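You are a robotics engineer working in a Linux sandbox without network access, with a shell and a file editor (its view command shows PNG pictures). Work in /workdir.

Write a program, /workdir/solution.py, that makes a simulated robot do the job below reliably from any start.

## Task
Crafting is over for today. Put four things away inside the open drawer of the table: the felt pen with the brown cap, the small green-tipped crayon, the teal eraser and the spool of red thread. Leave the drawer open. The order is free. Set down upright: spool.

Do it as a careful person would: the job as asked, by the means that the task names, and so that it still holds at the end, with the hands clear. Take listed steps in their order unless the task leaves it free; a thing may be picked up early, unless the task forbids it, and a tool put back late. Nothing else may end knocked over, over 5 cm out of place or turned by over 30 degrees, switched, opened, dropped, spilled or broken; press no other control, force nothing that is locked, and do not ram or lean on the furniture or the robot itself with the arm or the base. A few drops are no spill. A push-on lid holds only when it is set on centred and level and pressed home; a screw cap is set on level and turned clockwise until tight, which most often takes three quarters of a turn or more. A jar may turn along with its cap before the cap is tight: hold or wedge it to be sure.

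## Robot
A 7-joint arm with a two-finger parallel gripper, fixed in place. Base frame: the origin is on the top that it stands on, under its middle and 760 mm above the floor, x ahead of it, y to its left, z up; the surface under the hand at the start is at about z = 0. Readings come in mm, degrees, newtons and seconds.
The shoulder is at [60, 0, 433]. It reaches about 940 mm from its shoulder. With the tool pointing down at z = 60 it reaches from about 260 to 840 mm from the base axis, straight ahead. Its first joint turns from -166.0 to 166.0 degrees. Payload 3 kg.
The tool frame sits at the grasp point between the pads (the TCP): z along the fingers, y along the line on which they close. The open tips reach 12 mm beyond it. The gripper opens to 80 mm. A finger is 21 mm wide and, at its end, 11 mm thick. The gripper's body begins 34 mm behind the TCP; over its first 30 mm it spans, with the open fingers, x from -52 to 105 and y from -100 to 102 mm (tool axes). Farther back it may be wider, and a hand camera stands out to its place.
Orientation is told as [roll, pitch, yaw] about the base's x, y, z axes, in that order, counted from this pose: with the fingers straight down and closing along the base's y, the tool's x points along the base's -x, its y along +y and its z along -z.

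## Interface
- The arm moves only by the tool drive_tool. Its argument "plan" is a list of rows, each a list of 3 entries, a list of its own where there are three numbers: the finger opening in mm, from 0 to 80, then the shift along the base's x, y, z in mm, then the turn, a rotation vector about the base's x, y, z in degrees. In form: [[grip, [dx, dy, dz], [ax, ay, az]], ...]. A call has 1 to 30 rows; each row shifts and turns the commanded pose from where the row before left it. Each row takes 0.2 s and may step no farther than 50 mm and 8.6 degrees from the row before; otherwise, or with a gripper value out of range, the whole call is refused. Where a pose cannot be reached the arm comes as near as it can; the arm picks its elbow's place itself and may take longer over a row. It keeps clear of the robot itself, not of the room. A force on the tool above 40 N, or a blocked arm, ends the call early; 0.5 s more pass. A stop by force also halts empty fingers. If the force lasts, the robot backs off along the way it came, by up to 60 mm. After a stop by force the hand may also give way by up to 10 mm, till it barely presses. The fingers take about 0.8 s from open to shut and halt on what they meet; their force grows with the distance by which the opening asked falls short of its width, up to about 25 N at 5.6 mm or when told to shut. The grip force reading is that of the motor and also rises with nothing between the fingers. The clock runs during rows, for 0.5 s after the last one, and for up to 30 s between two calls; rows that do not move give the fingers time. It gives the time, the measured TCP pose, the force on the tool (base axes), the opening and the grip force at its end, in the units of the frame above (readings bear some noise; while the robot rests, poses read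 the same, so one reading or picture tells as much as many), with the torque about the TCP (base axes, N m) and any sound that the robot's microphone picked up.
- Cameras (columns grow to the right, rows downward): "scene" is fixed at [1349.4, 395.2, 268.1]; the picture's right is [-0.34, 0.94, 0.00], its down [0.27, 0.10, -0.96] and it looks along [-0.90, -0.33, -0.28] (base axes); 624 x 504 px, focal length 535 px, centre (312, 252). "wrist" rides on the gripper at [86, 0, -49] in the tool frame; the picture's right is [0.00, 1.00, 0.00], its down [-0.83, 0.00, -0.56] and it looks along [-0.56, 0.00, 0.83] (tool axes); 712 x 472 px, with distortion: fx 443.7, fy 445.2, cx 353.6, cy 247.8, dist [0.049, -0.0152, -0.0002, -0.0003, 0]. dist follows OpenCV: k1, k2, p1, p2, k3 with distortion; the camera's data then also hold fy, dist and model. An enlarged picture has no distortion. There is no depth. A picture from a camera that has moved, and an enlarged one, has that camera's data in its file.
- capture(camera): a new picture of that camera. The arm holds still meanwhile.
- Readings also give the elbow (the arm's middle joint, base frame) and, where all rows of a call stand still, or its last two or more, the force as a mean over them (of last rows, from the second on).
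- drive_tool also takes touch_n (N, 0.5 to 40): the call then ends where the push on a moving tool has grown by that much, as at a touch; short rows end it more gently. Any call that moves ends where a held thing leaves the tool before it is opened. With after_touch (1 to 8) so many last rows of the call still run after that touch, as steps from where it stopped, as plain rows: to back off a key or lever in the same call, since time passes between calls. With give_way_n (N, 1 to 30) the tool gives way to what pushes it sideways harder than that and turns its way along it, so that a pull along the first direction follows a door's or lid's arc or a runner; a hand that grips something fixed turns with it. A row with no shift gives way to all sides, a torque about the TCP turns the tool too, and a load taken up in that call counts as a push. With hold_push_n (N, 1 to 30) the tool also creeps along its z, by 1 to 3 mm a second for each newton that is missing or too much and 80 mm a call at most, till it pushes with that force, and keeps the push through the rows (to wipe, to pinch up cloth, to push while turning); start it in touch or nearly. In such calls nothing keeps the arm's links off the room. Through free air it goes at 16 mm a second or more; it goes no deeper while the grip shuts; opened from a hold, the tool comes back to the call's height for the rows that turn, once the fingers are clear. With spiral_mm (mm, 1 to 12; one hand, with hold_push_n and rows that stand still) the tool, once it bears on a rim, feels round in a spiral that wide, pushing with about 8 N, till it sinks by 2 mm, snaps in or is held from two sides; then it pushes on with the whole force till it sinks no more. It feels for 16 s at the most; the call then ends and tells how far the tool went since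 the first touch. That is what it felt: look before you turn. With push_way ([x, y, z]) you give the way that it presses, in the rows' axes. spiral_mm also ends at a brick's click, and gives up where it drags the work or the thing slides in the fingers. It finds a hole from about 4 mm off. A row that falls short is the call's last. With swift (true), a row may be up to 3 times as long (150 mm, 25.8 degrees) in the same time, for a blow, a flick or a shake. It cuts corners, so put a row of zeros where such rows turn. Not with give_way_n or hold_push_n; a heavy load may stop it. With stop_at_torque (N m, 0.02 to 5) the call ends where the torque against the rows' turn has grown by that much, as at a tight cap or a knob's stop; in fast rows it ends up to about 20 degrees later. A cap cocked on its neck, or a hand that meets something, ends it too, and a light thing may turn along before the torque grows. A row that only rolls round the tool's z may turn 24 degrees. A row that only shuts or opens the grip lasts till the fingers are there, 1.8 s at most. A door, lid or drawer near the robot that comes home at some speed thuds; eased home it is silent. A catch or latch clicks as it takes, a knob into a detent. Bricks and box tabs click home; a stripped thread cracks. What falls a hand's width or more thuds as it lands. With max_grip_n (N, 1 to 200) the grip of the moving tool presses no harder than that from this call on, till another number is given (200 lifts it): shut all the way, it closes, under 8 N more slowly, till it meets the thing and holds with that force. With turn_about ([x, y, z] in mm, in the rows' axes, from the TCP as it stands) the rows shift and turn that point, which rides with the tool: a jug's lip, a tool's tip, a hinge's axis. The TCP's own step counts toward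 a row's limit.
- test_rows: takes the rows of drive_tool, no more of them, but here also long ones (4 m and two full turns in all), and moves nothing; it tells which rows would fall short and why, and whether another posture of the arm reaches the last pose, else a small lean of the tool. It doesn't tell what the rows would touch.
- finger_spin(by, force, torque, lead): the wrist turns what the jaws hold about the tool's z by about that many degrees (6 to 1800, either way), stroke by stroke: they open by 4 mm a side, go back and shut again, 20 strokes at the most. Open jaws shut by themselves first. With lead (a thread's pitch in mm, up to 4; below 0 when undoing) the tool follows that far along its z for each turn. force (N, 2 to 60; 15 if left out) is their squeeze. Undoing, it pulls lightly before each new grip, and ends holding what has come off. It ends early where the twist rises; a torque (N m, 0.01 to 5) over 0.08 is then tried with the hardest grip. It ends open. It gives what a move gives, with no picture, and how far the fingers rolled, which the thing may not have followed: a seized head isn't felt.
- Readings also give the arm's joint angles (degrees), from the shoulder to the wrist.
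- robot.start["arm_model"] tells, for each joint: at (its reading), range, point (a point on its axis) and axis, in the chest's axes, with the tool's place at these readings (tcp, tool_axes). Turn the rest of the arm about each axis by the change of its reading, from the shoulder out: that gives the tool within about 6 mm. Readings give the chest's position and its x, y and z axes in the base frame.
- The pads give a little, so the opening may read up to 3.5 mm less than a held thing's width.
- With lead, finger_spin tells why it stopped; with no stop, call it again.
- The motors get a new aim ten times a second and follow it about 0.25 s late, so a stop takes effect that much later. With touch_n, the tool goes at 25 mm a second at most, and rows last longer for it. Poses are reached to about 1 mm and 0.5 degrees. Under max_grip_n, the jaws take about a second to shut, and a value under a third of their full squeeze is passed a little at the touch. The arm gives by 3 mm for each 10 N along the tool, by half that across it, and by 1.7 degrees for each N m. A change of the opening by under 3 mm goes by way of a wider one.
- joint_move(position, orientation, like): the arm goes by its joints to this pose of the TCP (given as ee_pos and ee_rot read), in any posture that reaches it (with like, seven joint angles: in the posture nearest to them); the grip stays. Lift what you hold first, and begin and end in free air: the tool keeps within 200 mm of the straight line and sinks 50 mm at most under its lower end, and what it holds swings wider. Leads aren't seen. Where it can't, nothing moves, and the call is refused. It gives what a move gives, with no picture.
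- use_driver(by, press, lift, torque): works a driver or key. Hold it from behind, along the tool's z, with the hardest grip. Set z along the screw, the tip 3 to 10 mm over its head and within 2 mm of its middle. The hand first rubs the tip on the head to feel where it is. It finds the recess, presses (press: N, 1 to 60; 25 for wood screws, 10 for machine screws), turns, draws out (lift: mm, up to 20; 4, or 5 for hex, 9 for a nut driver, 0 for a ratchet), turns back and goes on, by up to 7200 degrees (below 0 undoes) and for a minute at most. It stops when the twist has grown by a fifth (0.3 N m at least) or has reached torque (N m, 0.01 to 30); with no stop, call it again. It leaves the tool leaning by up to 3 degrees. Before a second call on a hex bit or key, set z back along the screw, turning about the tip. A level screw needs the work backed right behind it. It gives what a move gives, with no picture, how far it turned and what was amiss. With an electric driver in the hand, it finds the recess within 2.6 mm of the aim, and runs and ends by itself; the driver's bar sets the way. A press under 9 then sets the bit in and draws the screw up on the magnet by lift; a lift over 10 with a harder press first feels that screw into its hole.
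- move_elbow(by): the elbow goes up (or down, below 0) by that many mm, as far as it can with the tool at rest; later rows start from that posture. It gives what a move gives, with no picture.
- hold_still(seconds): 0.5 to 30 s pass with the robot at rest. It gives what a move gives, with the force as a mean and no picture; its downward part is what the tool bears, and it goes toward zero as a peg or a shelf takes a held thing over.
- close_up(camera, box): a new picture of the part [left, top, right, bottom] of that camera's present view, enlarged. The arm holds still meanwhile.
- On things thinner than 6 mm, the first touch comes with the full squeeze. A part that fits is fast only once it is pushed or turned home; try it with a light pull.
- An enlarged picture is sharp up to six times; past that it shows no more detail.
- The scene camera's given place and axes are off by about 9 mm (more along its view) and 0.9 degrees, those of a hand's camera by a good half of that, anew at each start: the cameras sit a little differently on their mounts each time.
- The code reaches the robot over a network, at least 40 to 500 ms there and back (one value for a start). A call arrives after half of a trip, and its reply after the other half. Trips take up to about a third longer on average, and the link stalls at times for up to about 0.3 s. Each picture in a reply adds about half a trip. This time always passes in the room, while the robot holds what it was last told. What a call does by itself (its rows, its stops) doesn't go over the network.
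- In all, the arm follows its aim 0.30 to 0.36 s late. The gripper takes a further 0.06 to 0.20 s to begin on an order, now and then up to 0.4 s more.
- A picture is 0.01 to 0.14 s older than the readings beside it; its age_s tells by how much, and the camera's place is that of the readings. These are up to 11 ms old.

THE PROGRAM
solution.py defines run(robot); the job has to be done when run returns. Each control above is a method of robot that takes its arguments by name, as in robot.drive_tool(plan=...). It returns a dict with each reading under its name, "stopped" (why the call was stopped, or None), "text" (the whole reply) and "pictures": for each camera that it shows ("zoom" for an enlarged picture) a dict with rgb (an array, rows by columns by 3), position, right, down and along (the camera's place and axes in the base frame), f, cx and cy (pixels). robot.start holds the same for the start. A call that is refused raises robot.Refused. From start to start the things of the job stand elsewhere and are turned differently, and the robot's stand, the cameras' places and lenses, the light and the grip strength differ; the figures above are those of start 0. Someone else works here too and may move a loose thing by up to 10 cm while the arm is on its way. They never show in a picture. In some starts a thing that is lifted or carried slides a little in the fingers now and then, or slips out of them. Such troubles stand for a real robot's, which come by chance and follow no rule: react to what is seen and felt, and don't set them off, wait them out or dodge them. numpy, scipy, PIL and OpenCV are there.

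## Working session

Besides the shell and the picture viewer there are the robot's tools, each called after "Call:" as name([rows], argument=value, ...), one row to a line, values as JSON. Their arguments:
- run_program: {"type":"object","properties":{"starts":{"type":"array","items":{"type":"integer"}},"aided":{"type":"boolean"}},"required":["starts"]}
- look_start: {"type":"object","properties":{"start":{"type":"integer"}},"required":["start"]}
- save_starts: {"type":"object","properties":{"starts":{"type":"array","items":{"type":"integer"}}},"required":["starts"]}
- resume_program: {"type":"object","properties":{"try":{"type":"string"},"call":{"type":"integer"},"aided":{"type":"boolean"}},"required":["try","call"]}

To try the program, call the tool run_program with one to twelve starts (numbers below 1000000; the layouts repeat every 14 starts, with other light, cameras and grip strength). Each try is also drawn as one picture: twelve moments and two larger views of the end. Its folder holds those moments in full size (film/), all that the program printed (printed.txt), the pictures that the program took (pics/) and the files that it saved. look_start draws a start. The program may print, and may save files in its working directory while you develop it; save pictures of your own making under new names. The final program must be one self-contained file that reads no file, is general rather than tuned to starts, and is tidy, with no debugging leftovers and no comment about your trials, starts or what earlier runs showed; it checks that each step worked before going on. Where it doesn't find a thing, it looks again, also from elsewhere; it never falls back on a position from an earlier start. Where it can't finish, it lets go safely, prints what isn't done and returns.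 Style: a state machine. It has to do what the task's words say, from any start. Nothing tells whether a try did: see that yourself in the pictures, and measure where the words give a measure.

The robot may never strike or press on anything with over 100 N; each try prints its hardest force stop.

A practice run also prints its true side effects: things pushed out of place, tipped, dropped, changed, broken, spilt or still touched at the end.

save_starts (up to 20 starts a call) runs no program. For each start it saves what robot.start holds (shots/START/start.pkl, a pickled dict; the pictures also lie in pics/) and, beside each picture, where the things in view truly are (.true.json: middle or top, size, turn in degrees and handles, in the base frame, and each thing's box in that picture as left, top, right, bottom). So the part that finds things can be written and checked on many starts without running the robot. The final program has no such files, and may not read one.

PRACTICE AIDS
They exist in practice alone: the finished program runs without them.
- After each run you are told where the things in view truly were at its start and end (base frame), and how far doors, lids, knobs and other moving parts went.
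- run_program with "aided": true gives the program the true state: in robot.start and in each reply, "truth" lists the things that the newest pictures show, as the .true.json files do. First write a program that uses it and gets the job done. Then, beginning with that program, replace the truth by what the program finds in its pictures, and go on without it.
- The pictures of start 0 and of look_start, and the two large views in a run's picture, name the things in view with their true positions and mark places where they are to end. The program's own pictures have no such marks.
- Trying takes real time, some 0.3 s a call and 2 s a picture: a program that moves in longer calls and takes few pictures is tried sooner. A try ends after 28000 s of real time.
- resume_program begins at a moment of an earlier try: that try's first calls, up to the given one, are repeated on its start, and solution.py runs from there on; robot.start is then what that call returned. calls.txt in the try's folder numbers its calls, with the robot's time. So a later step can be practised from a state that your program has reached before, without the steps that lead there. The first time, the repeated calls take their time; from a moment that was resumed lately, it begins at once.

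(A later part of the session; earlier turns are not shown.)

```bash
cd /workdir && ls && wc -l src/* && cat build.sh && cat src/10_head.py src/20_arm.py src/30_camera.py
```

```text
V0.pkl
__pycache__
build.sh
calib0.py
core.py
data.py
dbg.py
det.pkl
ed.py
evaldet.py
evaldrawer.py
evalgrasp.py
evalplan.py
evalspool.py
geo.py
hook_table.py
mont.py
mounts.pkl
pics
probe_head.py
probe_tail.py
runs
shots
showdet.py
solution.py
src
src_v1
start0
tr.sh
tr2.sh
viz
  179 src/10_head.py
   84 src/20_arm.py
  146 src/30_camera.py
  345 src/40_things.py
  126 src/50_drawer.py
  295 src/60_plan.py
  401 src/70_job.py
   40 src/collect.py
   67 src/tail.py
 1683 total
#!/bin/bash
cd /workdir; cat src/[0-9][0-9]_*.py > core.py
if [ "$1" = dev ]; then cat core.py src/tail.py $2 > solution.py; fi
if [ "$1" = final ]; then cp core.py solution.py; fi
python3 -m py_compile core.py
"""Put the felt pen, the green crayon, the eraser and the spool away in the open drawer.

The hand camera surveys the table, calibrates itself on what it sees and finds the drawer
and the things by fitting their shapes. A state machine then moves one thing at a time,
looks after every step, and ends with a look into the drawer.

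Lengths are in mm and angles in degrees. A hand pose is [x, y, z, yaw, tilt x, tilt y].
"""
import itertools
from dataclasses import dataclass, field, replace
from enum import Enum, auto
from functools import cached_property

import cv2
import numpy as np
from scipy.optimize import least_squares
from scipy.spatial.transform import Rotation

# The robot
TOOL_DOWN = np.diag([-1.0, 1.0, -1.0])
SHOULDER = np.array([60.0, 0.0, 433.0])
UPPER_ARM, FOREARM, FOREARM_KINK = 326.6, 392.8, 12.1
WRIST_BACK, WRIST_ASIDE, WRIST_RADIUS = 207.0, 88.0, 60.0
STRETCH = (210.0, 712.0)
ROLL = (-108.0, 198.0)
FINGER_TIP = 12.0
CAMERA_AT = np.array([86.0, 0.0, -49.0])
CAMERA_AXES = np.array([[0.0, -0.827, -0.562], [1.0, 0.0, 0.0], [0.0, -0.562, 0.827]])

# The furniture
DRAWER_FLOOR, DRAWER_RIM, PANEL_TOP = -113.0, -40.0, -30.0
DRAWER_HALF, WALL, PANEL, ROUNDING = 195.0, 10.0, 19.0, 2.0

# The way of working
LOOKING_HEIGHT = 125.0      # the hand travels and looks from no lower than this
CLUTTER_HEIGHT = 180.0      # and from no lower than this behind the table's front strip
FRONT_STRIP, BACK_LIMIT = 260.0, 500.0      # from the table's edge; the hand looks from no farther back
CARRYING_HEIGHT = 60.0      # of a carried thing's underside, over the table
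TIP_GAP = 1.2               # between the finger tips and the surface while they shut
GRIP_PLAY = 18.0            # by which the fingers are wider than the thing on the way to it
RELEASE_PLAY = 10.0         # by which they open to let go
MOST_SLIDE = 14.0           # by which a held thing may touch down sooner than planned
STEEP_PITCHES = (-28, 50)   # the hand's steepest leans over a flat surface
RIGHTS_ITSELF = 12.0        # a tilt from which the spool settles upright when let go
SURE = 0.25                 # the sureness from which a thing counts as seen
MOST_TRIES, MOST_SEARCHES, MOST_STEPS = 14, 3, 400

UP = np.array([0.0, 0.0, 1.0])


# ---------------------------------------------------------------- geometry

def heading(angle):
    """Level unit vector(s) at this angle from the base's x."""
    a = np.radians(angle)
    return np.stack([np.cos(a), np.sin(a), np.zeros_like(a)], -1)


def bearing(vector):
    vector = np.asarray(vector)
    return np.degrees(np.arctan2(vector[..., 1], vector[..., 0]))


def azimuth(point):
    return bearing(np.asarray(point)[..., :2] - SHOULDER[:2])


def wrapped(angle, low=-180.0):
    return (angle - low) % 360.0 + low


def length(vectors):
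    return np.linalg.norm(vectors, axis=-1)


def shortfall(value, ample):
    """0 from an ample value on, 1 at none."""
    return np.maximum(1 - value / ample, 0) ** 2


def turn(rotation_vector):
    return Rotation.from_rotvec(np.asarray(rotation_vector, float), degrees=True).as_matrix()


def grid(*axes):
    """All combinations of the values, one in each row."""
    return np.stack(np.meshgrid(*axes, indexing="ij"), -1).reshape(-1, len(axes)).astype(float)


def span(low, high, step):
    return np.linspace(low, high, int(np.ceil((high - low) / step)) + 1)


def attitude(pose):
    """The tool's axes, as columns, for one pose or many."""
    pose = np.asarray(pose, float)
    tilt = np.concatenate([pose[..., 4:6], np.zeros_like(pose[..., :1])], -1)
    return turn(tilt) @ turn(pose[..., 3:4] * UP) @ TOOL_DOWN


def pose_of(position, axes):
    """The pose(s) with this position and these tool axes, the yaw wound as the wrist has it."""
    pivot = np.cross(-UP, axes[..., 2])
    sine = np.maximum(length(pivot), 1e-9)
    tilt = pivot * (np.degrees(np.arctan2(sine, -axes[..., 2, 2])) / sine)[..., None]
    yaw = bearing(-(turn(-tilt) @ axes)[..., 0])
    yaw = azimuth(position) + wrapped(yaw - azimuth(position), sum(ROLL) / 2 - 180)
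    return np.concatenate([position, yaw[..., None], tilt[..., :2]], -1)


def pitched(yaw, pitch):
    """Tool axes; a positive pitch lifts the camera's side."""
    return turn(np.multiply.outer(yaw, UP)) @ turn(np.multiply.outer(pitch, [0, 1, 0])) @ TOOL_DOWN


def raised(pose, by):
    return pose + np.array([0, 0, by, 0, 0, 0])


def withdrawn(pose, by):
    """The pose, moved back along the fingers."""
    return pose - np.append(by * attitude(pose)[:, 2], np.zeros(3))


def at_least(pose, height):
    return raised(pose, max(height - pose[2], 0))


def wrist_of(pose, axes):
    """Where the forearm meets the wrist."""
    along = axes[..., 2]
    hub = pose[..., :3] - WRIST_BACK * along
    inward = SHOULDER - hub
    inward = inward - along * np.sum(inward * along, -1, keepdims=True)
    return hub + WRIST_ASIDE * inward / length(inward)[..., None]


def strain(pose, axes):
    """A cost that grows near the limits of the arm's joints and is infinite beyond them."""
    arm = wrist_of(pose, axes) - SHOULDER
    stretch, roll = length(arm), pose[..., 3] - azimuth(pose)
    at_wrist = np.arccos(np.clip((stretch ** 2 + FOREARM ** 2 - UPPER_ARM ** 2) / (2 * stretch * FOREARM), -1, 1))
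    lean = np.arcsin(np.sum(axes[..., 2] * heading(azimuth(pose)), -1))
    bend = 90 - FOREARM_KINK + np.degrees(np.arcsin(arm[..., 2] / stretch) - at_wrist + lean)
    within = ((stretch > STRETCH[0]) & (stretch < STRETCH[1]) & (roll > ROLL[0]) & (roll < ROLL[1])
              & (np.abs(azimuth(pose)) < 125) & (bend > -20))
    cost = (shortfall(STRETCH[1] - stretch, 25) + shortfall(stretch - STRETCH[0], 50) + shortfall(bend, 25) / 2
            + shortfall(np.minimum(roll - ROLL[0], ROLL[1] - roll), 40))
    return np.where(within, cost, np.inf)


def brought_in_reach(poses):
    """The poses, shifted towards or away from the robot as far as the arm needs it."""
    poses = np.array(poses, float)
    arm = wrist_of(poses, attitude(poses)) - SHOULDER
    near, far = (np.sqrt(np.maximum(limit ** 2 - arm[..., 2] ** 2, 0)) for limit in STRETCH)
    out = heading(azimuth(poses))
    now = np.sum(arm * out, -1)
    poses[..., :3] += out * (np.clip(now, near, far) - now)[..., None]
    return poses


def straight(a, b, step, turn_step=7.0):
    """Poses along the line from a (left out) to b."""
    count = max(length(b[:3] - a[:3]) / step, (abs(b[3] - a[3]) + length(b[4:] - a[4:])) / turn_step)
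    return np.linspace(a, b, int(count) + 2)[1:]


def swept(a, b, step, turn_step=7.0):
    """Poses from a (left out) to b on a curve round the robot."""
    ends = np.array([a, b])
    angle, radius = azimuth(ends), length(ends[:, :2] - SHOULDER[:2])
    way = length(np.array([np.radians(np.ptp(angle)) * radius.max(), np.ptp(radius), b[2] - a[2]]))
    count = max(way / step, (abs(b[3] - a[3]) + length(b[4:] - a[4:])) / turn_step)
    poses = np.linspace(a, b, int(count) + 2)
    poses[:, :2] = (SHOULDER + heading(np.linspace(*angle, len(poses)))
                    * np.linspace(*radius, len(poses))[:, None])[:, :2]
    poses[:-1] = brought_in_reach(poses[:-1])
    return poses[1:]


# ---------------------------------------------------------------- the arm

class Arm:
    """Moves the hand along poses and keeps the newest readings."""

    def __init__(self, robot):
        self.robot = robot
        self.reading = robot.start
        self.grip = float(np.clip(self.width, 0, 80))

    @property
    def pose(self):
        axes = Rotation.from_euler("xyz", self.reading["ee_rot"], degrees=True).as_matrix()
        return pose_of(np.array(self.reading["ee_pos"], float), axes @ TOOL_DOWN)

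    @property
    def width(self):
        return float(self.reading["gripper_width"])

    @property
    def elbow_astray(self):
        """Whether the elbow has left the upright plane through the shoulder and the hand."""
        return abs(np.cross(heading(azimuth(self.pose)), self.reading["elbow"] - SHOULDER)[2]) > 70

    @property
    def twisted(self):
        return abs(self.reading["joint angles"][2]) > 30

    def plan(self, path):
        """The rows that lead from the first pose through the others."""
        axes = attitude(path)
        turns = Rotation.from_matrix(axes[1:] @ axes[:-1].swapaxes(1, 2)).as_rotvec(degrees=True)
        return [[self.grip, s.tolist(), t.tolist()] for s, t in zip(np.diff(path[:, :3], axis=0), turns)]

    def follow(self, poses, grip=None, touch=None):
        """Goes through the poses. False if the arm was stopped or fell short."""
        if grip is not None:
            self.grip = float(np.clip(grip, 0, 80))
        path = [self.pose]
        for pose in poses:
            path.extend(straight(path[-1], pose, 49.0, 8.4))
        options = {} if touch is None else {"touch_n": touch}
        for first in range(0, len(path) - 1, 30):
            part = np.array(path[first:first + 31])
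            self.reading = self.robot.drive_tool(plan=self.plan(part), **options)
            if self.reading["stopped"] or length(self.pose[:3] - part[-1, :3]) > 8:
                return False
        return True

    def glide(self, poses, grip=None):
        """Follows the poses through free air, and lifts the elbow back whenever it strays."""
        for part in np.array_split(poses, len(poses) // 12 + 1):
            if self.elbow_astray:
                self.reading = self.robot.move_elbow(by=300)
            if not self.follow(part, grip):
                return False
        return True

    def go(self, pose, step, grip=None, touch=None):
        """Goes straight to the pose in rows of this length."""
        return self.follow(straight(self.pose, pose, step), grip, touch)

    def set_grip(self, opening):
        self.follow([self.pose], grip=opening)

    def swing(self, pose):
        """Goes by the joints to the pose, with the elbow up and the arm untwisted."""
        like = np.array(self.robot.start["joint angles"], float)
        like[[0, 2, 4, 6]] = azimuth(pose), 0, 0, azimuth(pose) - pose[3]
        angles = Rotation.from_matrix(attitude(pose) @ TOOL_DOWN).as_euler("xyz", degrees=True)
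        try:
            self.reading = self.robot.joint_move(position=pose[:3].tolist(), orientation=angles.tolist(),
                                                 like=like.tolist())
        except self.robot.Refused:
            return False
        return not self.reading["stopped"]

    def can_follow(self, poses):
        """Asks the robot whether it reaches all of the poses."""
        path = np.vstack([self.pose, poses])
        chosen = np.unique(np.linspace(0, len(path) - 1, 31).round().astype(int))
        return not self.robot.test_rows(plan=self.plan(path[chosen])).get("would fall short")


# ---------------------------------------------------------------- the hand camera

def finger_corners(opening, side):
    """The outline of one finger in tool axes: the corners of its end and of its root."""
    end = grid([-10.5, 10.5], [0, 11], [FINGER_TIP, -8])
    root = grid([-10.5, 10.5], [10, 27], [-34])
    return (np.vstack([end, root]) + [0, opening / 2, 0]) * [1, side, 1]


def shades_of(rgb):
    """log(R/G), log(B/G) and log brightness of each pixel."""
    logs = np.log(rgb.astype(np.float32) + 12)
    return np.dstack([logs[..., 0] - logs[..., 1], logs[..., 2] - logs[..., 1], logs.mean(2)])


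class View:
    """One picture of the hand camera, freed of distortion."""

    def __init__(self, picture, opening, camera):
        self.camera = camera
        self.told_place = np.array(picture["position"], float)
        self.told_axes = np.column_stack([picture[key] for key in ("right", "down", "along")])
        self.focal = np.array([picture["f"], picture.get("fy", picture["f"])], float)
        self.middle = np.array([picture["cx"], picture["cy"]], float)
        self.size = np.array(picture["rgb"].shape[1::-1])
        lens = np.diag([*self.focal, 1.0])
        lens[:2, 2] = self.middle
        distortion = np.array(picture.get("dist", np.zeros(5)), float)
        maps = cv2.initUndistortRectifyMap(lens, distortion, None, lens, tuple(self.size), cv2.CV_32FC1)
        self.rgb = cv2.remap(np.ascontiguousarray(picture["rgb"]), *maps, cv2.INTER_CUBIC,
                             borderMode=cv2.BORDER_REPLICATE)
        self.framed = (maps[0] >= 0) & (maps[0] <= self.size[0] - 1) & (maps[1] >= 0) & (maps[1] <= self.size[1] - 1)
        self.opening = opening
        self.settle()

    def settle(self):
        """Takes over the camera's present calibration and masks the fingers."""
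        self.place = self.told_place + self.told_axes @ self.camera.mount[:3]
        self.axes = self.told_axes @ turn(self.camera.mount[3:])
        fingers = np.zeros(self.framed.shape, np.uint8)
        tool = self.told_axes @ CAMERA_AXES.T
        for side in (-1, 1):
            corners = self.told_place + (finger_corners(self.opening, side) - CAMERA_AT) @ tool.T
            cv2.fillConvexPoly(fingers, cv2.convexHull(self.pixels(corners).astype(np.int32)), 1)
        slack = 15 if self.camera.calibrated else 61
        self.clear = self.framed & (cv2.dilate(fingers, np.ones((slack, slack), np.uint8)) == 0)

    @cached_property
    def edges(self):
        """From 0 to 1, how sharply the colour changes at each pixel."""
        shades = shades_of(cv2.GaussianBlur(self.rgb, (0, 0), 0.9)) * np.float32([2.5, 2.5, 1])
        slopes = np.dstack([cv2.Sobel(shades, -1, *order, scale=0.125) for order in ((1, 0), (0, 1))])
        return np.tanh(length(slopes) / 0.14)

    def pixels(self, points):
        seen = (np.asarray(points, float) - self.place) @ self.axes
        return np.clip(seen[..., :2] / np.maximum(seen[..., 2:], 1.0), -9, 9) * self.focal + self.middle

    def rays(self, pixels):
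        flat = (np.asarray(pixels, float) - self.middle) / self.focal
        return np.concatenate([flat, np.ones_like(flat[..., :1])], -1) @ self.axes.T

    def on_level(self, pixels, height):
        """Where the pixels' rays meet the level plane at this height."""
        rays = self.rays(pixels)
        return self.place + rays * ((height - self.place[2]) / np.minimum(rays[..., 2], -0.05))[..., None]

    def scale(self, point):
        """The size of a pixel at this point."""
        return (point - self.place) @ self.axes[:, 2] / self.focal[0]

    def sample(self, layer, points):
        """The layer's values at the points, and whether each of them is in clear view."""
        at = self.pixels(points).astype(np.float32)
        shape = at.shape[:-1]
        at = at.reshape(-1, shape[-1], 2)
        values = cv2.remap(layer, at, None, cv2.INTER_LINEAR, borderMode=cv2.BORDER_REPLICATE)
        clear = cv2.remap(self.clear.view(np.uint8), at, None, cv2.INTER_NEAREST)
        return values.reshape(shape + layer.shape[2:]), clear.reshape(shape) > 0


class Camera:
    """Takes views, and works out from them how the camera really sits on the hand."""

    MOUNT_DOUBT = np.array([3.0, 3.0, 3.0, 0.35, 0.35, 0.35])

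    def __init__(self):
        self.mount = np.zeros(6)
        self.calibrated = False
        self.views, self.marks, self.pairs = [], [], []

    def learn_from(self, view):
        """Keeps the view for the calibration and pairs its marks with those of earlier views."""
        grey = cv2.cvtColor(view.rgb, cv2.COLOR_RGB2GRAY)
        finder = cv2.SIFT_create(900, contrastThreshold=0.008, enable_precise_upscale=True)
        points, looks = finder.detectAndCompute(grey, view.clear.view(np.uint8))
        if len(points) < 2:
            points, looks = [], np.zeros((0, 128), np.float32)
        flat = (np.array([p.pt for p in points]).reshape(-1, 2) - view.middle) / view.focal
        rays = np.column_stack([flat, np.ones(len(flat))])
        for other, (other_rays, other_looks) in enumerate(self.marks):
            if len(rays) and len(other_rays):
                self.pairs += [(len(self.views), other, *rays[best.queryIdx], *other_rays[best.trainIdx])
                               for best, second in cv2.BFMatcher().knnMatch(looks, other_looks, k=2)
                               if best.distance < 0.75 * second.distance]
        self.views.append(view)
        self.marks.append((rays, looks))

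    def calibrate(self):
        """Finds the mount at which the rays of paired marks meet, those on the table at z = 0."""
        places = np.array([view.told_place for view in self.views])
        axes = np.array([view.told_axes for view in self.views])

        def meeting(mount, pairs):
            ends = []
            for index, rays in ((pairs[:, 0].astype(int), pairs[:, 2:5]), (pairs[:, 1].astype(int), pairs[:, 5:])):
                ways = np.einsum("nij,nj->ni", axes[index] @ turn(mount[3:]), rays)
                ends += [places[index] + axes[index] @ mount[:3], ways / length(ways)[:, None]]
            a, way_a, b, way_b = ends
            normal = np.cross(way_a, way_b)
            sine = length(normal) + 1e-9
            far_a, far_b = (np.sum(np.cross(b - a, way) * normal, 1) / sine ** 2 for way in (way_b, way_a))
            pixel = np.hypot(far_a, far_b) / self.views[0].focal[0]
            height = (a[:, 2] + far_a * way_a[:, 2] + b[:, 2] + far_b * way_b[:, 2]) / 2
            sound = (np.minimum(far_a, far_b) > 110) & (sine > 0.08) & (height > DRAWER_FLOOR - 30)
            return np.sum((b - a) * normal, 1) / sine / pixel, height, sine / pixel, sound

        pairs = np.array(self.pairs).reshape(-1, 8)
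        mount = self.mount
        for limit in (12, 4, 2, 1.5):
            miss, height, _, sound = meeting(mount, pairs)
            good = sound & (np.abs(miss) < limit)
            if good.sum() < 30:
                return
            kept, on_table = pairs[good], (np.abs(height[good]) < 2.0) & (limit < 3)

            def errors(trial):
                miss, height, sharpness, _ = meeting(trial, kept)
                return np.concatenate([miss, 0.5 * (height * sharpness)[on_table], 0.5 * trial / self.MOUNT_DOUBT])

            mount = least_squares(errors, mount, loss="soft_l1", f_scale=0.4, x_scale=self.MOUNT_DOUBT).x
        self.mount, self.calibrated = mount, True
        for view in self.views:
            view.settle()
```

```bash
cd /workdir && cat src/40_things.py src/50_drawer.py
```

```text
# ---------------------------------------------------------------- the things and how they look

@dataclass(frozen=True)
class Colour:
    """A colour, told by log(R/G), log(B/G) and log brightness."""
    weights: tuple      # their mix that sets the colour off from its surroundings
    usual: float        # by how much it usually does
    faint: float        # by how much at least
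    tint: tuple         # range of the green-to-magenta tint, which no lamp changes
    warmth: tuple       # range of log(R/B)
    trust: float = 1.0

    def fits(self, shades):
        tint, warmth = shades[..., 0] + 0.8 * shades[..., 1], shades[..., 0] - shades[..., 1]
        return ((tint > self.tint[0]) & (tint < self.tint[1])
                & (warmth > self.warmth[0]) & (warmth < self.warmth[1]))


GREEN = Colour((-1.0, -0.8, 0.0), 0.35, 0.16, (-2.0, -0.11), (-0.30, 0.42))
TEAL = Colour((-1.0, 0.0, 0.0), 0.50, 0.16, (-3.0, -0.14), (-3.0, -0.17))
RED = Colour((1.0, 0.8, 0.0), 0.70, 0.25, (0.38, 3.0), (0.45, 3.0))
BROWN = Colour((1.0, 0.8, -0.1), 0.28, 0.12, (0.11, 0.46), (0.03, 0.62))
BLUE = Colour((-1.0, 0.6, 0.0), 0.16, 0.07, (-0.20, 0.03), (-0.50, 0.10))
WHITE = Colour((-0.5, 0.7, 1.0), 0.40, 0.25, (-0.15, 0.20), (-0.30, 0.40), trust=0.3)


def rod(start, end, radius, end_radius=None):
    """Corner points of a cylinder or cone along x."""
    ring = heading(np.arange(0, 360, 22.5))[:, [2, 0, 1]]
    return np.vstack([ring * radius + [start, 0, 0], ring * (end_radius or radius) + [end, 0, 0]])


def block(start, end, width, height):
    return grid([start, end], [-width / 2, width / 2], [-height / 2, height / 2])


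@dataclass(frozen=True, eq=False)
class Kind:
    """What a thing is: coloured parts in a row along x; the first is the one to search for."""
    name: str
    parts: tuple
    size: tuple
    postures: tuple     # turns from lying flat in which it rests
    patch: tuple        # range of the area that its first part shows

    @property
    def corners(self):
        return np.vstack([points for _, points in self.parts])


FLAT, ON_EDGE, ON_END = (0, 0, 0), (90, 0, 0), (0, -90, 0)
PEN = Kind("felt pen", ((BROWN, rod(43, 85.5, 5.4)), (BLUE, np.vstack([rod(-83, -71, 1.2, 4.2), rod(0, 43, 4.6)]))),
           (171, 10, 10), (FLAT,), (110, 900))
CRAYON = Kind("crayon", ((GREEN, rod(29, 46, 3.8, 1.7)), (WHITE, rod(-41, 29, 4.1)), (GREEN, rod(-46, -41, 3.8))),
              (92, 8, 8), (FLAT,), (12, 300))
ERASER = Kind("eraser", ((TEAL, block(-30, 8.5, 22.5, 12.4)), (WHITE, block(8.5, 31, 22, 12))),
              (62, 22, 12), (FLAT, ON_EDGE), (250, 2000))
SPOOL = Kind("spool", ((RED, rod(-18, 18, 12.7)), (WHITE, rod(18, 21.5, 14)), (WHITE, rod(-21.5, -18, 14))),
             (43, 28, 28), (ON_END, FLAT), (20, 1700))
KINDS = (PEN, CRAYON, ERASER, SPOOL)


@dataclass(frozen=True, eq=False)
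class Thing:
    """A thing at a place; sureness tells from 0 to 1 how well the pictures bear it out."""
    kind: Kind
    centre: np.ndarray
    axes: np.ndarray
    sureness: float = 0.0

    def placed(self, points):
        return self.centre + points @ self.axes.T

    def moved(self, shift, rotation=(0, 0, 0)):
        return replace(self, centre=self.centre + shift, axes=cv2.Rodrigues(np.radians(rotation))[0] @ self.axes)

    def seen_from(self, pose):
        """The thing in the axes of the tool at this pose."""
        return replace(self, centre=(self.centre - pose[:3]) @ attitude(pose), axes=attitude(pose).T @ self.axes)

    def carried_to(self, pose):
        """The thing, given in tool axes, with the tool at this pose."""
        return replace(self, centre=pose[:3] + attitude(pose) @ self.centre, axes=attitude(pose) @ self.axes)

    @property
    def bottom(self):
        return self.placed(self.kind.corners)[:, 2].min()

    @property
    def top(self):
        return self.placed(self.kind.corners)[:, 2].max()

    @property
    def width(self):
        """Its size along y: between the pads, for a thing in tool axes."""
        return np.ptp(self.placed(self.kind.corners)[:, 1])

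    @property
    def on_end(self):
        return abs(self.axes[2, 0]) > 0.75

    @property
    def toppled(self):
        return self.kind is SPOOL and self.axes[2, 0] < 0.75

    @property
    def tips(self):
        """The height over its bottom to which the finger tips reach when they grip it."""
        return 17.0 if self.on_end else TIP_GAP

    def resting_on(self, level):
        return self.moved((level - self.bottom) * UP)


class Cutout:
    """The part of a view round some guesses of a thing, with the evidence for each of its colours."""

    PIXELS = 22000

    def __init__(self, view, guesses, margin=12.0):
        self.view, self.kind = view, guesses[0].kind
        corners = np.vstack([guess.placed(self.kind.corners) for guess in guesses])
        outline = np.clip(view.pixels(corners), -20, view.size + 20)
        scale = max(view.scale(guesses[0].centre), 0.05)
        middle, size, angle = cv2.minAreaRect(outline.astype(np.float32))
        size = np.array(size) + 2 * margin / scale
        zoom = np.sqrt(self.PIXELS / size.prod())
        self.warp = cv2.getRotationMatrix2D(middle, angle, zoom)
        self.warp[:, 2] += size * zoom / 2 - middle
        size = tuple((size * zoom).astype(int))
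        self.pixel = scale / zoom
        smooth = cv2.GaussianBlur(view.rgb, (0, 0), max(0.5 / zoom, 0.5))
        self.shades = shades_of(cv2.warpAffine(smooth, self.warp, size))
        self.clear = cv2.warpAffine(view.clear.view(np.uint8), self.warp, size, flags=cv2.INTER_NEAREST) > 0
        window = np.ones((int((1.7 * self.kind.size[1] + 6) / self.pixel) | 1,) * 2, np.uint8)
        self.colours, contrasts = [colour for colour, _ in self.kind.parts], {}
        for colour in set(self.colours):
            layer = self.shades @ np.float32(colour.weights)
            layer[~self.clear] = np.percentile(layer[self.clear], 30) if self.clear.any() else 0
            contrasts[colour] = layer - cv2.morphologyEx(cv2.medianBlur(layer, 5), cv2.MORPH_OPEN, window)
        self.contrasts = [contrasts[colour] for colour in self.colours]
        self.weigh([colour.usual for colour in self.colours])

    def weigh(self, levels):
        """Sets the contrast that counts as full evidence for each part."""
        self.evidence = [np.clip(contrast / level, 0, 1) for contrast, level in zip(self.contrasts, levels)]
        self.gains = np.array([(colour.trust * (evidence - 0.5) * self.clear).ravel()
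                               for colour, evidence in zip(self.colours, self.evidence)])

    def adapted(self, thing):
        """The cutout, weighed by how much each part stands out here; parts of one colour cannot differ much."""
        levels = [(colour, max(np.percentile(contrast[inside], 75), colour.faint) if inside.any() else 0.0)
                  for colour, contrast, inside in zip(self.colours, self.contrasts, self.masks(thing))]
        self.weigh([max(level, 0.6 * max(most for other, most in levels if other is colour)) or colour.usual
                    for colour, level in levels])
        return self

    def draw(self, thing):
        """The number of the part that each pixel would show."""
        drawn = np.zeros(self.clear.shape, np.uint8)
        eye = (self.view.place - thing.centre) @ thing.axes[:, 0]
        parts = [(number, points) for number, (_, points) in enumerate(self.kind.parts, 1)]
        for number, points in sorted(parts, key=lambda p: -max(p[1][0, 0] - eye, eye - p[1][-1, 0])):
            at = self.view.pixels(thing.placed(points)) @ self.warp[:, :2].T + self.warp[:, 2]
            cv2.fillConvexPoly(drawn, cv2.convexHull((at * 16).astype(np.int32)), number, shift=4)
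        return drawn

    def part_scores(self, thing):
        drawn = self.draw(thing).ravel()
        covered = np.flatnonzero(drawn)
        parts = drawn[covered] - 1
        return np.bincount(parts, self.gains[parts, covered], len(self.kind.parts))

    def score(self, thing):
        return self.part_scores(thing).sum()

    def masks(self, thing):
        """For each part, the pixels in clear view that would show it."""
        drawn = self.draw(thing)
        return [(drawn == number + 1) & self.clear for number in range(len(self.colours))]

    def area(self, mask):
        return mask.sum() * self.pixel ** 2

    def sureness(self, thing, judge=min):
        """How well the worst (or best) of the coloured parts fills its place and no more, in its own hue.

        White parts have a lesser say, since glare looks like them.
        """
        blur = 1.0 + 2.0 * self.view.scale(thing.centre)
        outside = self.draw(thing) == 0
        past_ends = [outside & (self.draw(thing.moved(side * (blur + 5) * thing.axes[:, 0])) > 0) for side in (-1, 1)]
        marks, whiteness, whites_fit = [], 0.0, True
        for colour, evidence, inside in zip(self.colours, self.evidence, self.masks(thing)):
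            if self.area(inside) < 12:
                continue
            hue = colour.fits(np.median(self.shades[inside & (evidence >= np.median(evidence[inside]))], axis=0))
            if colour is not WHITE:
                away = self.distance(inside)
                around = self.clear & (away > blur) & (away < blur + 5)
                zones = [(around, 80)] + [(around & past, 30) for past in past_ends]
                spill = max((np.percentile(evidence[zone], share) for zone, share in zones if self.area(zone) > 8), default=0)
                marks.append((evidence[inside].mean() - spill) * hue)
            elif self.area(inside) > 150:
                whiteness, whites_fit = evidence[inside].mean() - 0.6, whites_fit and hue
        return judge(marks, default=0.0) * (1 + whiteness / 3) * (1.0 if whites_fit else 0.3)

    def distance(self, mask):
        return cv2.distanceTransform((~mask).view(np.uint8), cv2.DIST_L2, 3) * self.pixel


def fitted(thing, views, moves, rounds=(3.0, 1.0)):
    """The thing, moved by multiples of the given (shift, rotation) steps till it matches the views."""
    moves = [(np.array(shift, float), np.array(rotation, float)) for shift, rotation in moves]
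    for size in rounds:
        cutouts = [Cutout(view, [thing]).adapted(thing) for view in views]
        best = sum(cutout.score(thing) for cutout in cutouts)
        for step in (size, size / 2, size / 4):
            for _ in range(5):
                before = best
                for (shift, rotation), sign in itertools.product(moves, (step, -step)):
                    trial = thing.moved(shift * sign, rotation * sign)
                    score = sum(cutout.score(trial) for cutout in cutouts)
                    if score > best:
                        thing, best = trial, score
                if best == before:
                    break
    return replace(thing, sureness=float(np.mean([Cutout(view, [thing]).adapted(thing).sureness(thing) for view in views])))


def surest(things):
    return max(things, key=lambda thing: thing.sureness, default=None)


def level_moves(thing):
    """Steps of about 1 mm that leave the thing on its support."""
    still = np.zeros(3)
    if thing.on_end:
        return [(heading(0), still), (heading(90), still)]
    along = heading(bearing(thing.axes[:, 0]))
    across, half = np.cross(UP, along), thing.kind.size[0] / 2
    swing = UP * np.degrees(1 / half)
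    return [(along, still), (across, still), (across / 2, swing / 2), (across / 2, -swing / 2)]


def tracked(thing, view):
    """The thing as the view shows it, if it is still about where it was."""
    return fitted(thing, [view], level_moves(thing))


def gone(thing, view):
    """Whether the view takes in enough of the places of the thing's coloured parts, and shows none of them there."""
    cutout = Cutout(view, [thing]).adapted(thing)
    return cutout.sureness(thing, judge=max) < SURE and any(
        colour is not WHITE and cutout.area(inside) > 40 + 3 * thing.kind.size[1]
        for colour, inside in zip(cutout.colours, cutout.masks(thing)))


def headed(spool, views):
    """The spool with its x towards its top, the end with the dark hole; None if no view shows an end well."""
    votes = []
    for view in views:
        facing = (view.place - spool.centre) @ spool.axes[:, 0] / length(view.place - spool.centre)
        end = np.copysign(spool.kind.size[0] / 2, facing)
        rings = np.array([rod(end, end, radius) for radius in (0.5, 2, 3.5, 5, 9)])
        shades, clear = view.sample(shades_of(cv2.GaussianBlur(view.rgb, (0, 0), 0.8)), spool.placed(rings))
        hole = np.median(shades[-1, :, 2]) - shades[:-1, :, 2].min()
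        if abs(facing) > 0.35 and clear.all():
            votes.append(facing if hole > 0.33 else -facing)
    if not votes:
        return None
    return spool if sum(votes) > 0 else spool.moved(0, 180 * spool.axes[:, 1])


def alike(a, b):
    """Whether two things are at about one place in one posture, if perhaps end for end."""
    return (length(a.centre - b.centre) < 25 and abs(a.axes[:, 0] @ b.axes[:, 0]) > 0.9
            and abs(a.axes[2] @ b.axes[2]) > 0.9)


def distinct(things):
    """The things, the surest first, without those that are like a surer one."""
    things = sorted(things, key=lambda thing: -thing.sureness)
    return [thing for number, thing in enumerate(things) if not any(alike(thing, other) for other in things[:number])]


def share_in_view(thing, view):
    ends = np.outer(np.linspace(-0.5, 0.5, 11), [thing.kind.size[0], 0, 0])
    return view.sample(view.rgb, thing.placed(ends))[1].mean()


def sightings(kind, view, supports):
    """Everything in the view that looks like the kind; supports(view, pixel) tells what it may lie on."""
    colour, points = kind.parts[0]
    patches = colour.fits(shades_of(cv2.GaussianBlur(view.rgb, (0, 0), 0.8))) & view.clear
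    _, _, stats, middles = cv2.connectedComponentsWithStats(patches.view(np.uint8))
    found = []
    for area, pixel in zip(stats[1:, cv2.CC_STAT_AREA], middles[1:]):
        for level, posture in itertools.product(supports(view, pixel) if area >= 4 else [], kind.postures):
            rest = turn(posture)
            anchor = view.on_level(pixel, level - (kind.corners @ rest.T)[:, 2].min())
            if not kind.patch[0] < area * view.scale(anchor) ** 2 < kind.patch[1]:
                continue
            angles = [0.0] if posture == ON_END else np.linspace(0, 360, int(kind.size[0] * 0.6), endpoint=False)
            guesses = [Thing(kind, anchor - axes[:, 0] * points[:, 0].mean(), axes)
                       for axes in turn(np.outer(angles, UP)) @ rest]
            cutout = Cutout(view, guesses)
            scores = np.array([cutout.part_scores(guess) for guess in guesses])
            coloured = [own is not WHITE for own, _ in kind.parts]
            tries = [guesses[n] for n in {scores.sum(1).argmax(), scores[:, coloured].sum(1).argmax()}]
            rough = surest(fitted(guess, [view], level_moves(guess), rounds=(4.0,)) for guess in tries)
            if rough.sureness > 0.05:
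                found.append(fitted(rough, [view], level_moves(rough), rounds=(1.5,)))
    return distinct(thing for thing in found if thing.sureness > 0.12 and share_in_view(thing, view) == 1)


def crossing(things, views):
    """Where the lines of sight to the things meet, and by how much they miss each other."""
    ways = [(thing.centre - view.place) / length(thing.centre - view.place) for thing, view in zip(things, views)]
    across = np.array([np.eye(3) - np.outer(way, way) for way in ways])
    places = np.array([view.place for view in views])
    point = np.linalg.lstsq(across.sum(0), np.einsum("nij,nj->i", across, places), rcond=None)[0]
    return point, length(np.einsum("nij,nj->ni", across, point - places)).sum()


def agreed(seen):
    """The things, with their heights, on which two views from well apart agree; seen lists (thing, view)."""
    def apart(pair):
        a, b = ((thing.centre - view.place) / length(thing.centre - view.place) for thing, view in pair)
        return np.degrees(np.arccos(min(a @ b, 1.0)))

    found = []
    for pair in sorted(itertools.combinations(seen, 2), key=apart, reverse=True):
        (a, b), views = zip(*pair)
        parallel = a.axes[:, 0] @ b.axes[:, 0]
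        if views[0] is views[1] or apart(pair) < 19 or (abs(parallel) if a.kind is SPOOL else parallel) < 0.97:
            continue
        centre, miss = crossing((a, b), views)
        known = any(alike(thing, replace(a, centre=centre)) for thing in found)
        if miss < 7 and length(centre - a.centre) < 60 and not known:
            centre, _ = crossing([tracked(replace(a, centre=centre), view) for view in views], views)
            found.append(fitted(replace(a, centre=centre), views, level_moves(a), rounds=(1.0,)))
    return found


# ---------------------------------------------------------------- the drawer

@dataclass(frozen=True, eq=False)
class Drawer:
    """The open drawer. Its axes start at the table's edge: x out to the front panel, y to the left."""
    origin: np.ndarray
    yaw: float
    depth: float = 237.0
    sureness: float = 0.0

    def placed(self, points):
        return self.origin + np.asarray(points, float) @ turn(self.yaw * UP).T

    def local(self, points):
        return (points - self.origin) @ turn(self.yaw * UP)

    @property
    def middle(self):
        return self.placed([(self.depth - WALL) / 2, 0, DRAWER_FLOOR])

    def over(self, points, margin=0.0):
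        """Whether the points lie over the open part of the drawer's floor."""
        x, y, _ = np.moveaxis(self.local(points), -1, 0)
        return (x > margin) & (x < self.depth - WALL - margin) & (np.abs(y) < DRAWER_HALF - margin)

    def level_under(self, point):
        """The height of the table, or of the drawer's floor for a point past the table's edge."""
        return DRAWER_FLOOR if self.local(point[:3])[0] > 0 else 0.0

    def shows(self, points, eye, margin=0.0):
        """Whether points inside can be seen from there, past the walls and the table's edge."""
        def passing(height):
            return points + (eye - points) * ((height - points[..., 2]) / (eye - points)[..., 2])[..., None]
        return (self.over(passing(DRAWER_RIM), margin) & (self.local(passing(0.0))[..., 0] > margin)
                & (self.local(passing(PANEL_TOP))[..., 0] < self.depth - margin))

    def holds(self, thing):
        """Whether the thing is inside, with all of it below the rim."""
        corners = self.local(thing.placed(thing.kind.corners))
        return bool(corners[:, 2].max() < DRAWER_RIM and corners[:, 2].min() > DRAWER_FLOOR - 15
                    and np.abs(corners[:, 1]).max() < DRAWER_HALF + 8 and corners[:, 0].max() < self.depth)

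    def bears(self, thing, doubt=0.0):
        """Whether the thing rests on the table or in the drawer, or on something flat there.

        The spool is taken to stand on something only among the boards behind the table's front strip.
        """
        out = self.local(thing.centre)[0]
        highest = 21 if thing.kind is not SPOOL or (out < -FRONT_STRIP and not thing.toppled) else 6
        if self.holds(thing):
            return thing.kind is not SPOOL or thing.bottom < DRAWER_FLOOR + highest + doubt
        return out < 10 and -6 - doubt < thing.bottom < highest + doubt

    def supports(self, view, pixel):
        """The heights of the surfaces on which a thing at this pixel may lie."""
        high, low = view.on_level(pixel, 15.0), view.on_level(pixel, DRAWER_FLOOR + 15)
        on_table = self.local(high)[0] < 15 and length(high[:2]) < 1000
        return [0.0] * bool(on_table) + [DRAWER_FLOOR] * bool(self.shows(low, view.place, -15))


def sketched_drawers(views):
    """The places where a drawer-sized piece of wood seems to stand out over the room's floor."""
    step, reach = 8.0, 1280.0
    axis = np.arange(-reach, reach, step)
    plane = grid(axis, axis, [DRAWER_RIM]).reshape(len(axis), len(axis), 3)
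    warmths = [shades_of(cv2.GaussianBlur(view.rgb, (0, 0), 2)) @ np.float32([1, -1, 0]) for view in views]
    samples = np.concatenate([warmth[view.clear][::50] for warmth, view in zip(warmths, views)])
    wood = cv2.threshold(np.uint8(np.clip(samples * 200 + 60, 20, 200)), 0, 1, cv2.THRESH_OTSU)[0] / 200 - 0.3
    total, count = np.zeros((2, len(axis), len(axis)), np.float32)
    for view, warmth in zip(views, warmths):
        glare = view.rgb.max(2) > 240
        values, clear = view.sample(np.clip((warmth - wood) / 0.08, np.where(glare, 0.3, -1), 1), plane)
        total += values * clear
        count += clear
    woodiness = total / np.maximum(count, 1)

    near = np.arange(-352.0, 353.0, step)
    matches = []
    for yaw in np.arange(-180.0, 180.0, 3.0):
        x, y, _ = (grid(near, near, [0]) @ turn(yaw * UP)).T
        front = Drawer.depth + PANEL
        inside = (x > 0) & (x < front) & (np.abs(y) < DRAWER_HALF + WALL)
        beside = (x > 0) & (x < front + 50) & (np.abs(y) < DRAWER_HALF + WALL + 50) & ~inside
        behind = (x < 0) & (x > -50) & (np.abs(y) < 330)
        pattern = inside / inside.sum() - beside / beside.sum() + 0.3 * behind / behind.sum()
        match = cv2.filter2D(woodiness, -1, np.float32(pattern).reshape(len(near), -1), borderType=cv2.BORDER_CONSTANT)
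        cell = np.unravel_index(match.argmax(), match.shape)
        matches.append((match[cell], Drawer(plane[cell] * [1, 1, 0], yaw)))
    drawers = []
    for _, drawer in sorted(matches, key=lambda entry: -entry[0]):
        if all(abs(wrapped(drawer.yaw - other.yaw)) > 10 for other in drawers):
            drawers.append(drawer)
    return drawers[:8]


def fitted_drawer(drawer, views, swing, shift):
    """The drawer, turned and shifted within these limits till its outline lies on edges in the views."""
    def lines(xs, ys, z):
        points = grid(xs, ys, [z]).reshape(len(xs), len(ys), 3)
        return points if len(xs) < len(ys) else points.swapaxes(0, 1)

    outer = DRAWER_HALF + WALL - ROUNDING
    table = lines([-ROUNDING], np.linspace(-320, 320, 40), -5.0)
    sides = lines(np.linspace(25, drawer.depth - 25, 40), [-outer, outer], DRAWER_RIM)
    front = lines([drawer.depth, drawer.depth + PANEL - ROUNDING], np.linspace(-200, 200, 40), PANEL_TOP)
    views = [view for view in views if view.sample(view.edges, drawer.placed(np.vstack([sides, front])))[1].any()]
    shifts = np.linspace(-shift, shift, 41)
    results = [replace(drawer, sureness=0.0)]
    for yaw in drawer.yaw + np.linspace(-swing, swing, 25 if views else 0):
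        trial, found, strengths = replace(drawer, yaw=yaw), [], []
        for group, way in ((table, [1, 0, 0]), (sides, [0, 1, 0]), (front, [1, 0, 0])):
            points = trial.placed(group + np.outer(shifts, way)[:, None, None])
            values, clear = np.array([view.sample(view.edges, points) for view in views]).swapaxes(0, 1)
            strength = ((values * clear).sum((0, 3)) / np.maximum(clear.sum((0, 3)), 20)).mean(1)
            found.append(shifts[strength.argmax()])
            strengths.append(strength.max())
        results.append(Drawer(trial.placed([found[0], found[1], 0]), yaw, drawer.depth + found[2] - found[0],
                              float(np.prod(strengths) ** (1 / 3))))
    return surest(results)


def found_drawer(views):
    rough = surest(fitted_drawer(drawer, views, 8, 40) for drawer in sketched_drawers(views))
    return fitted_drawer(rough, views, 3, 20)
```

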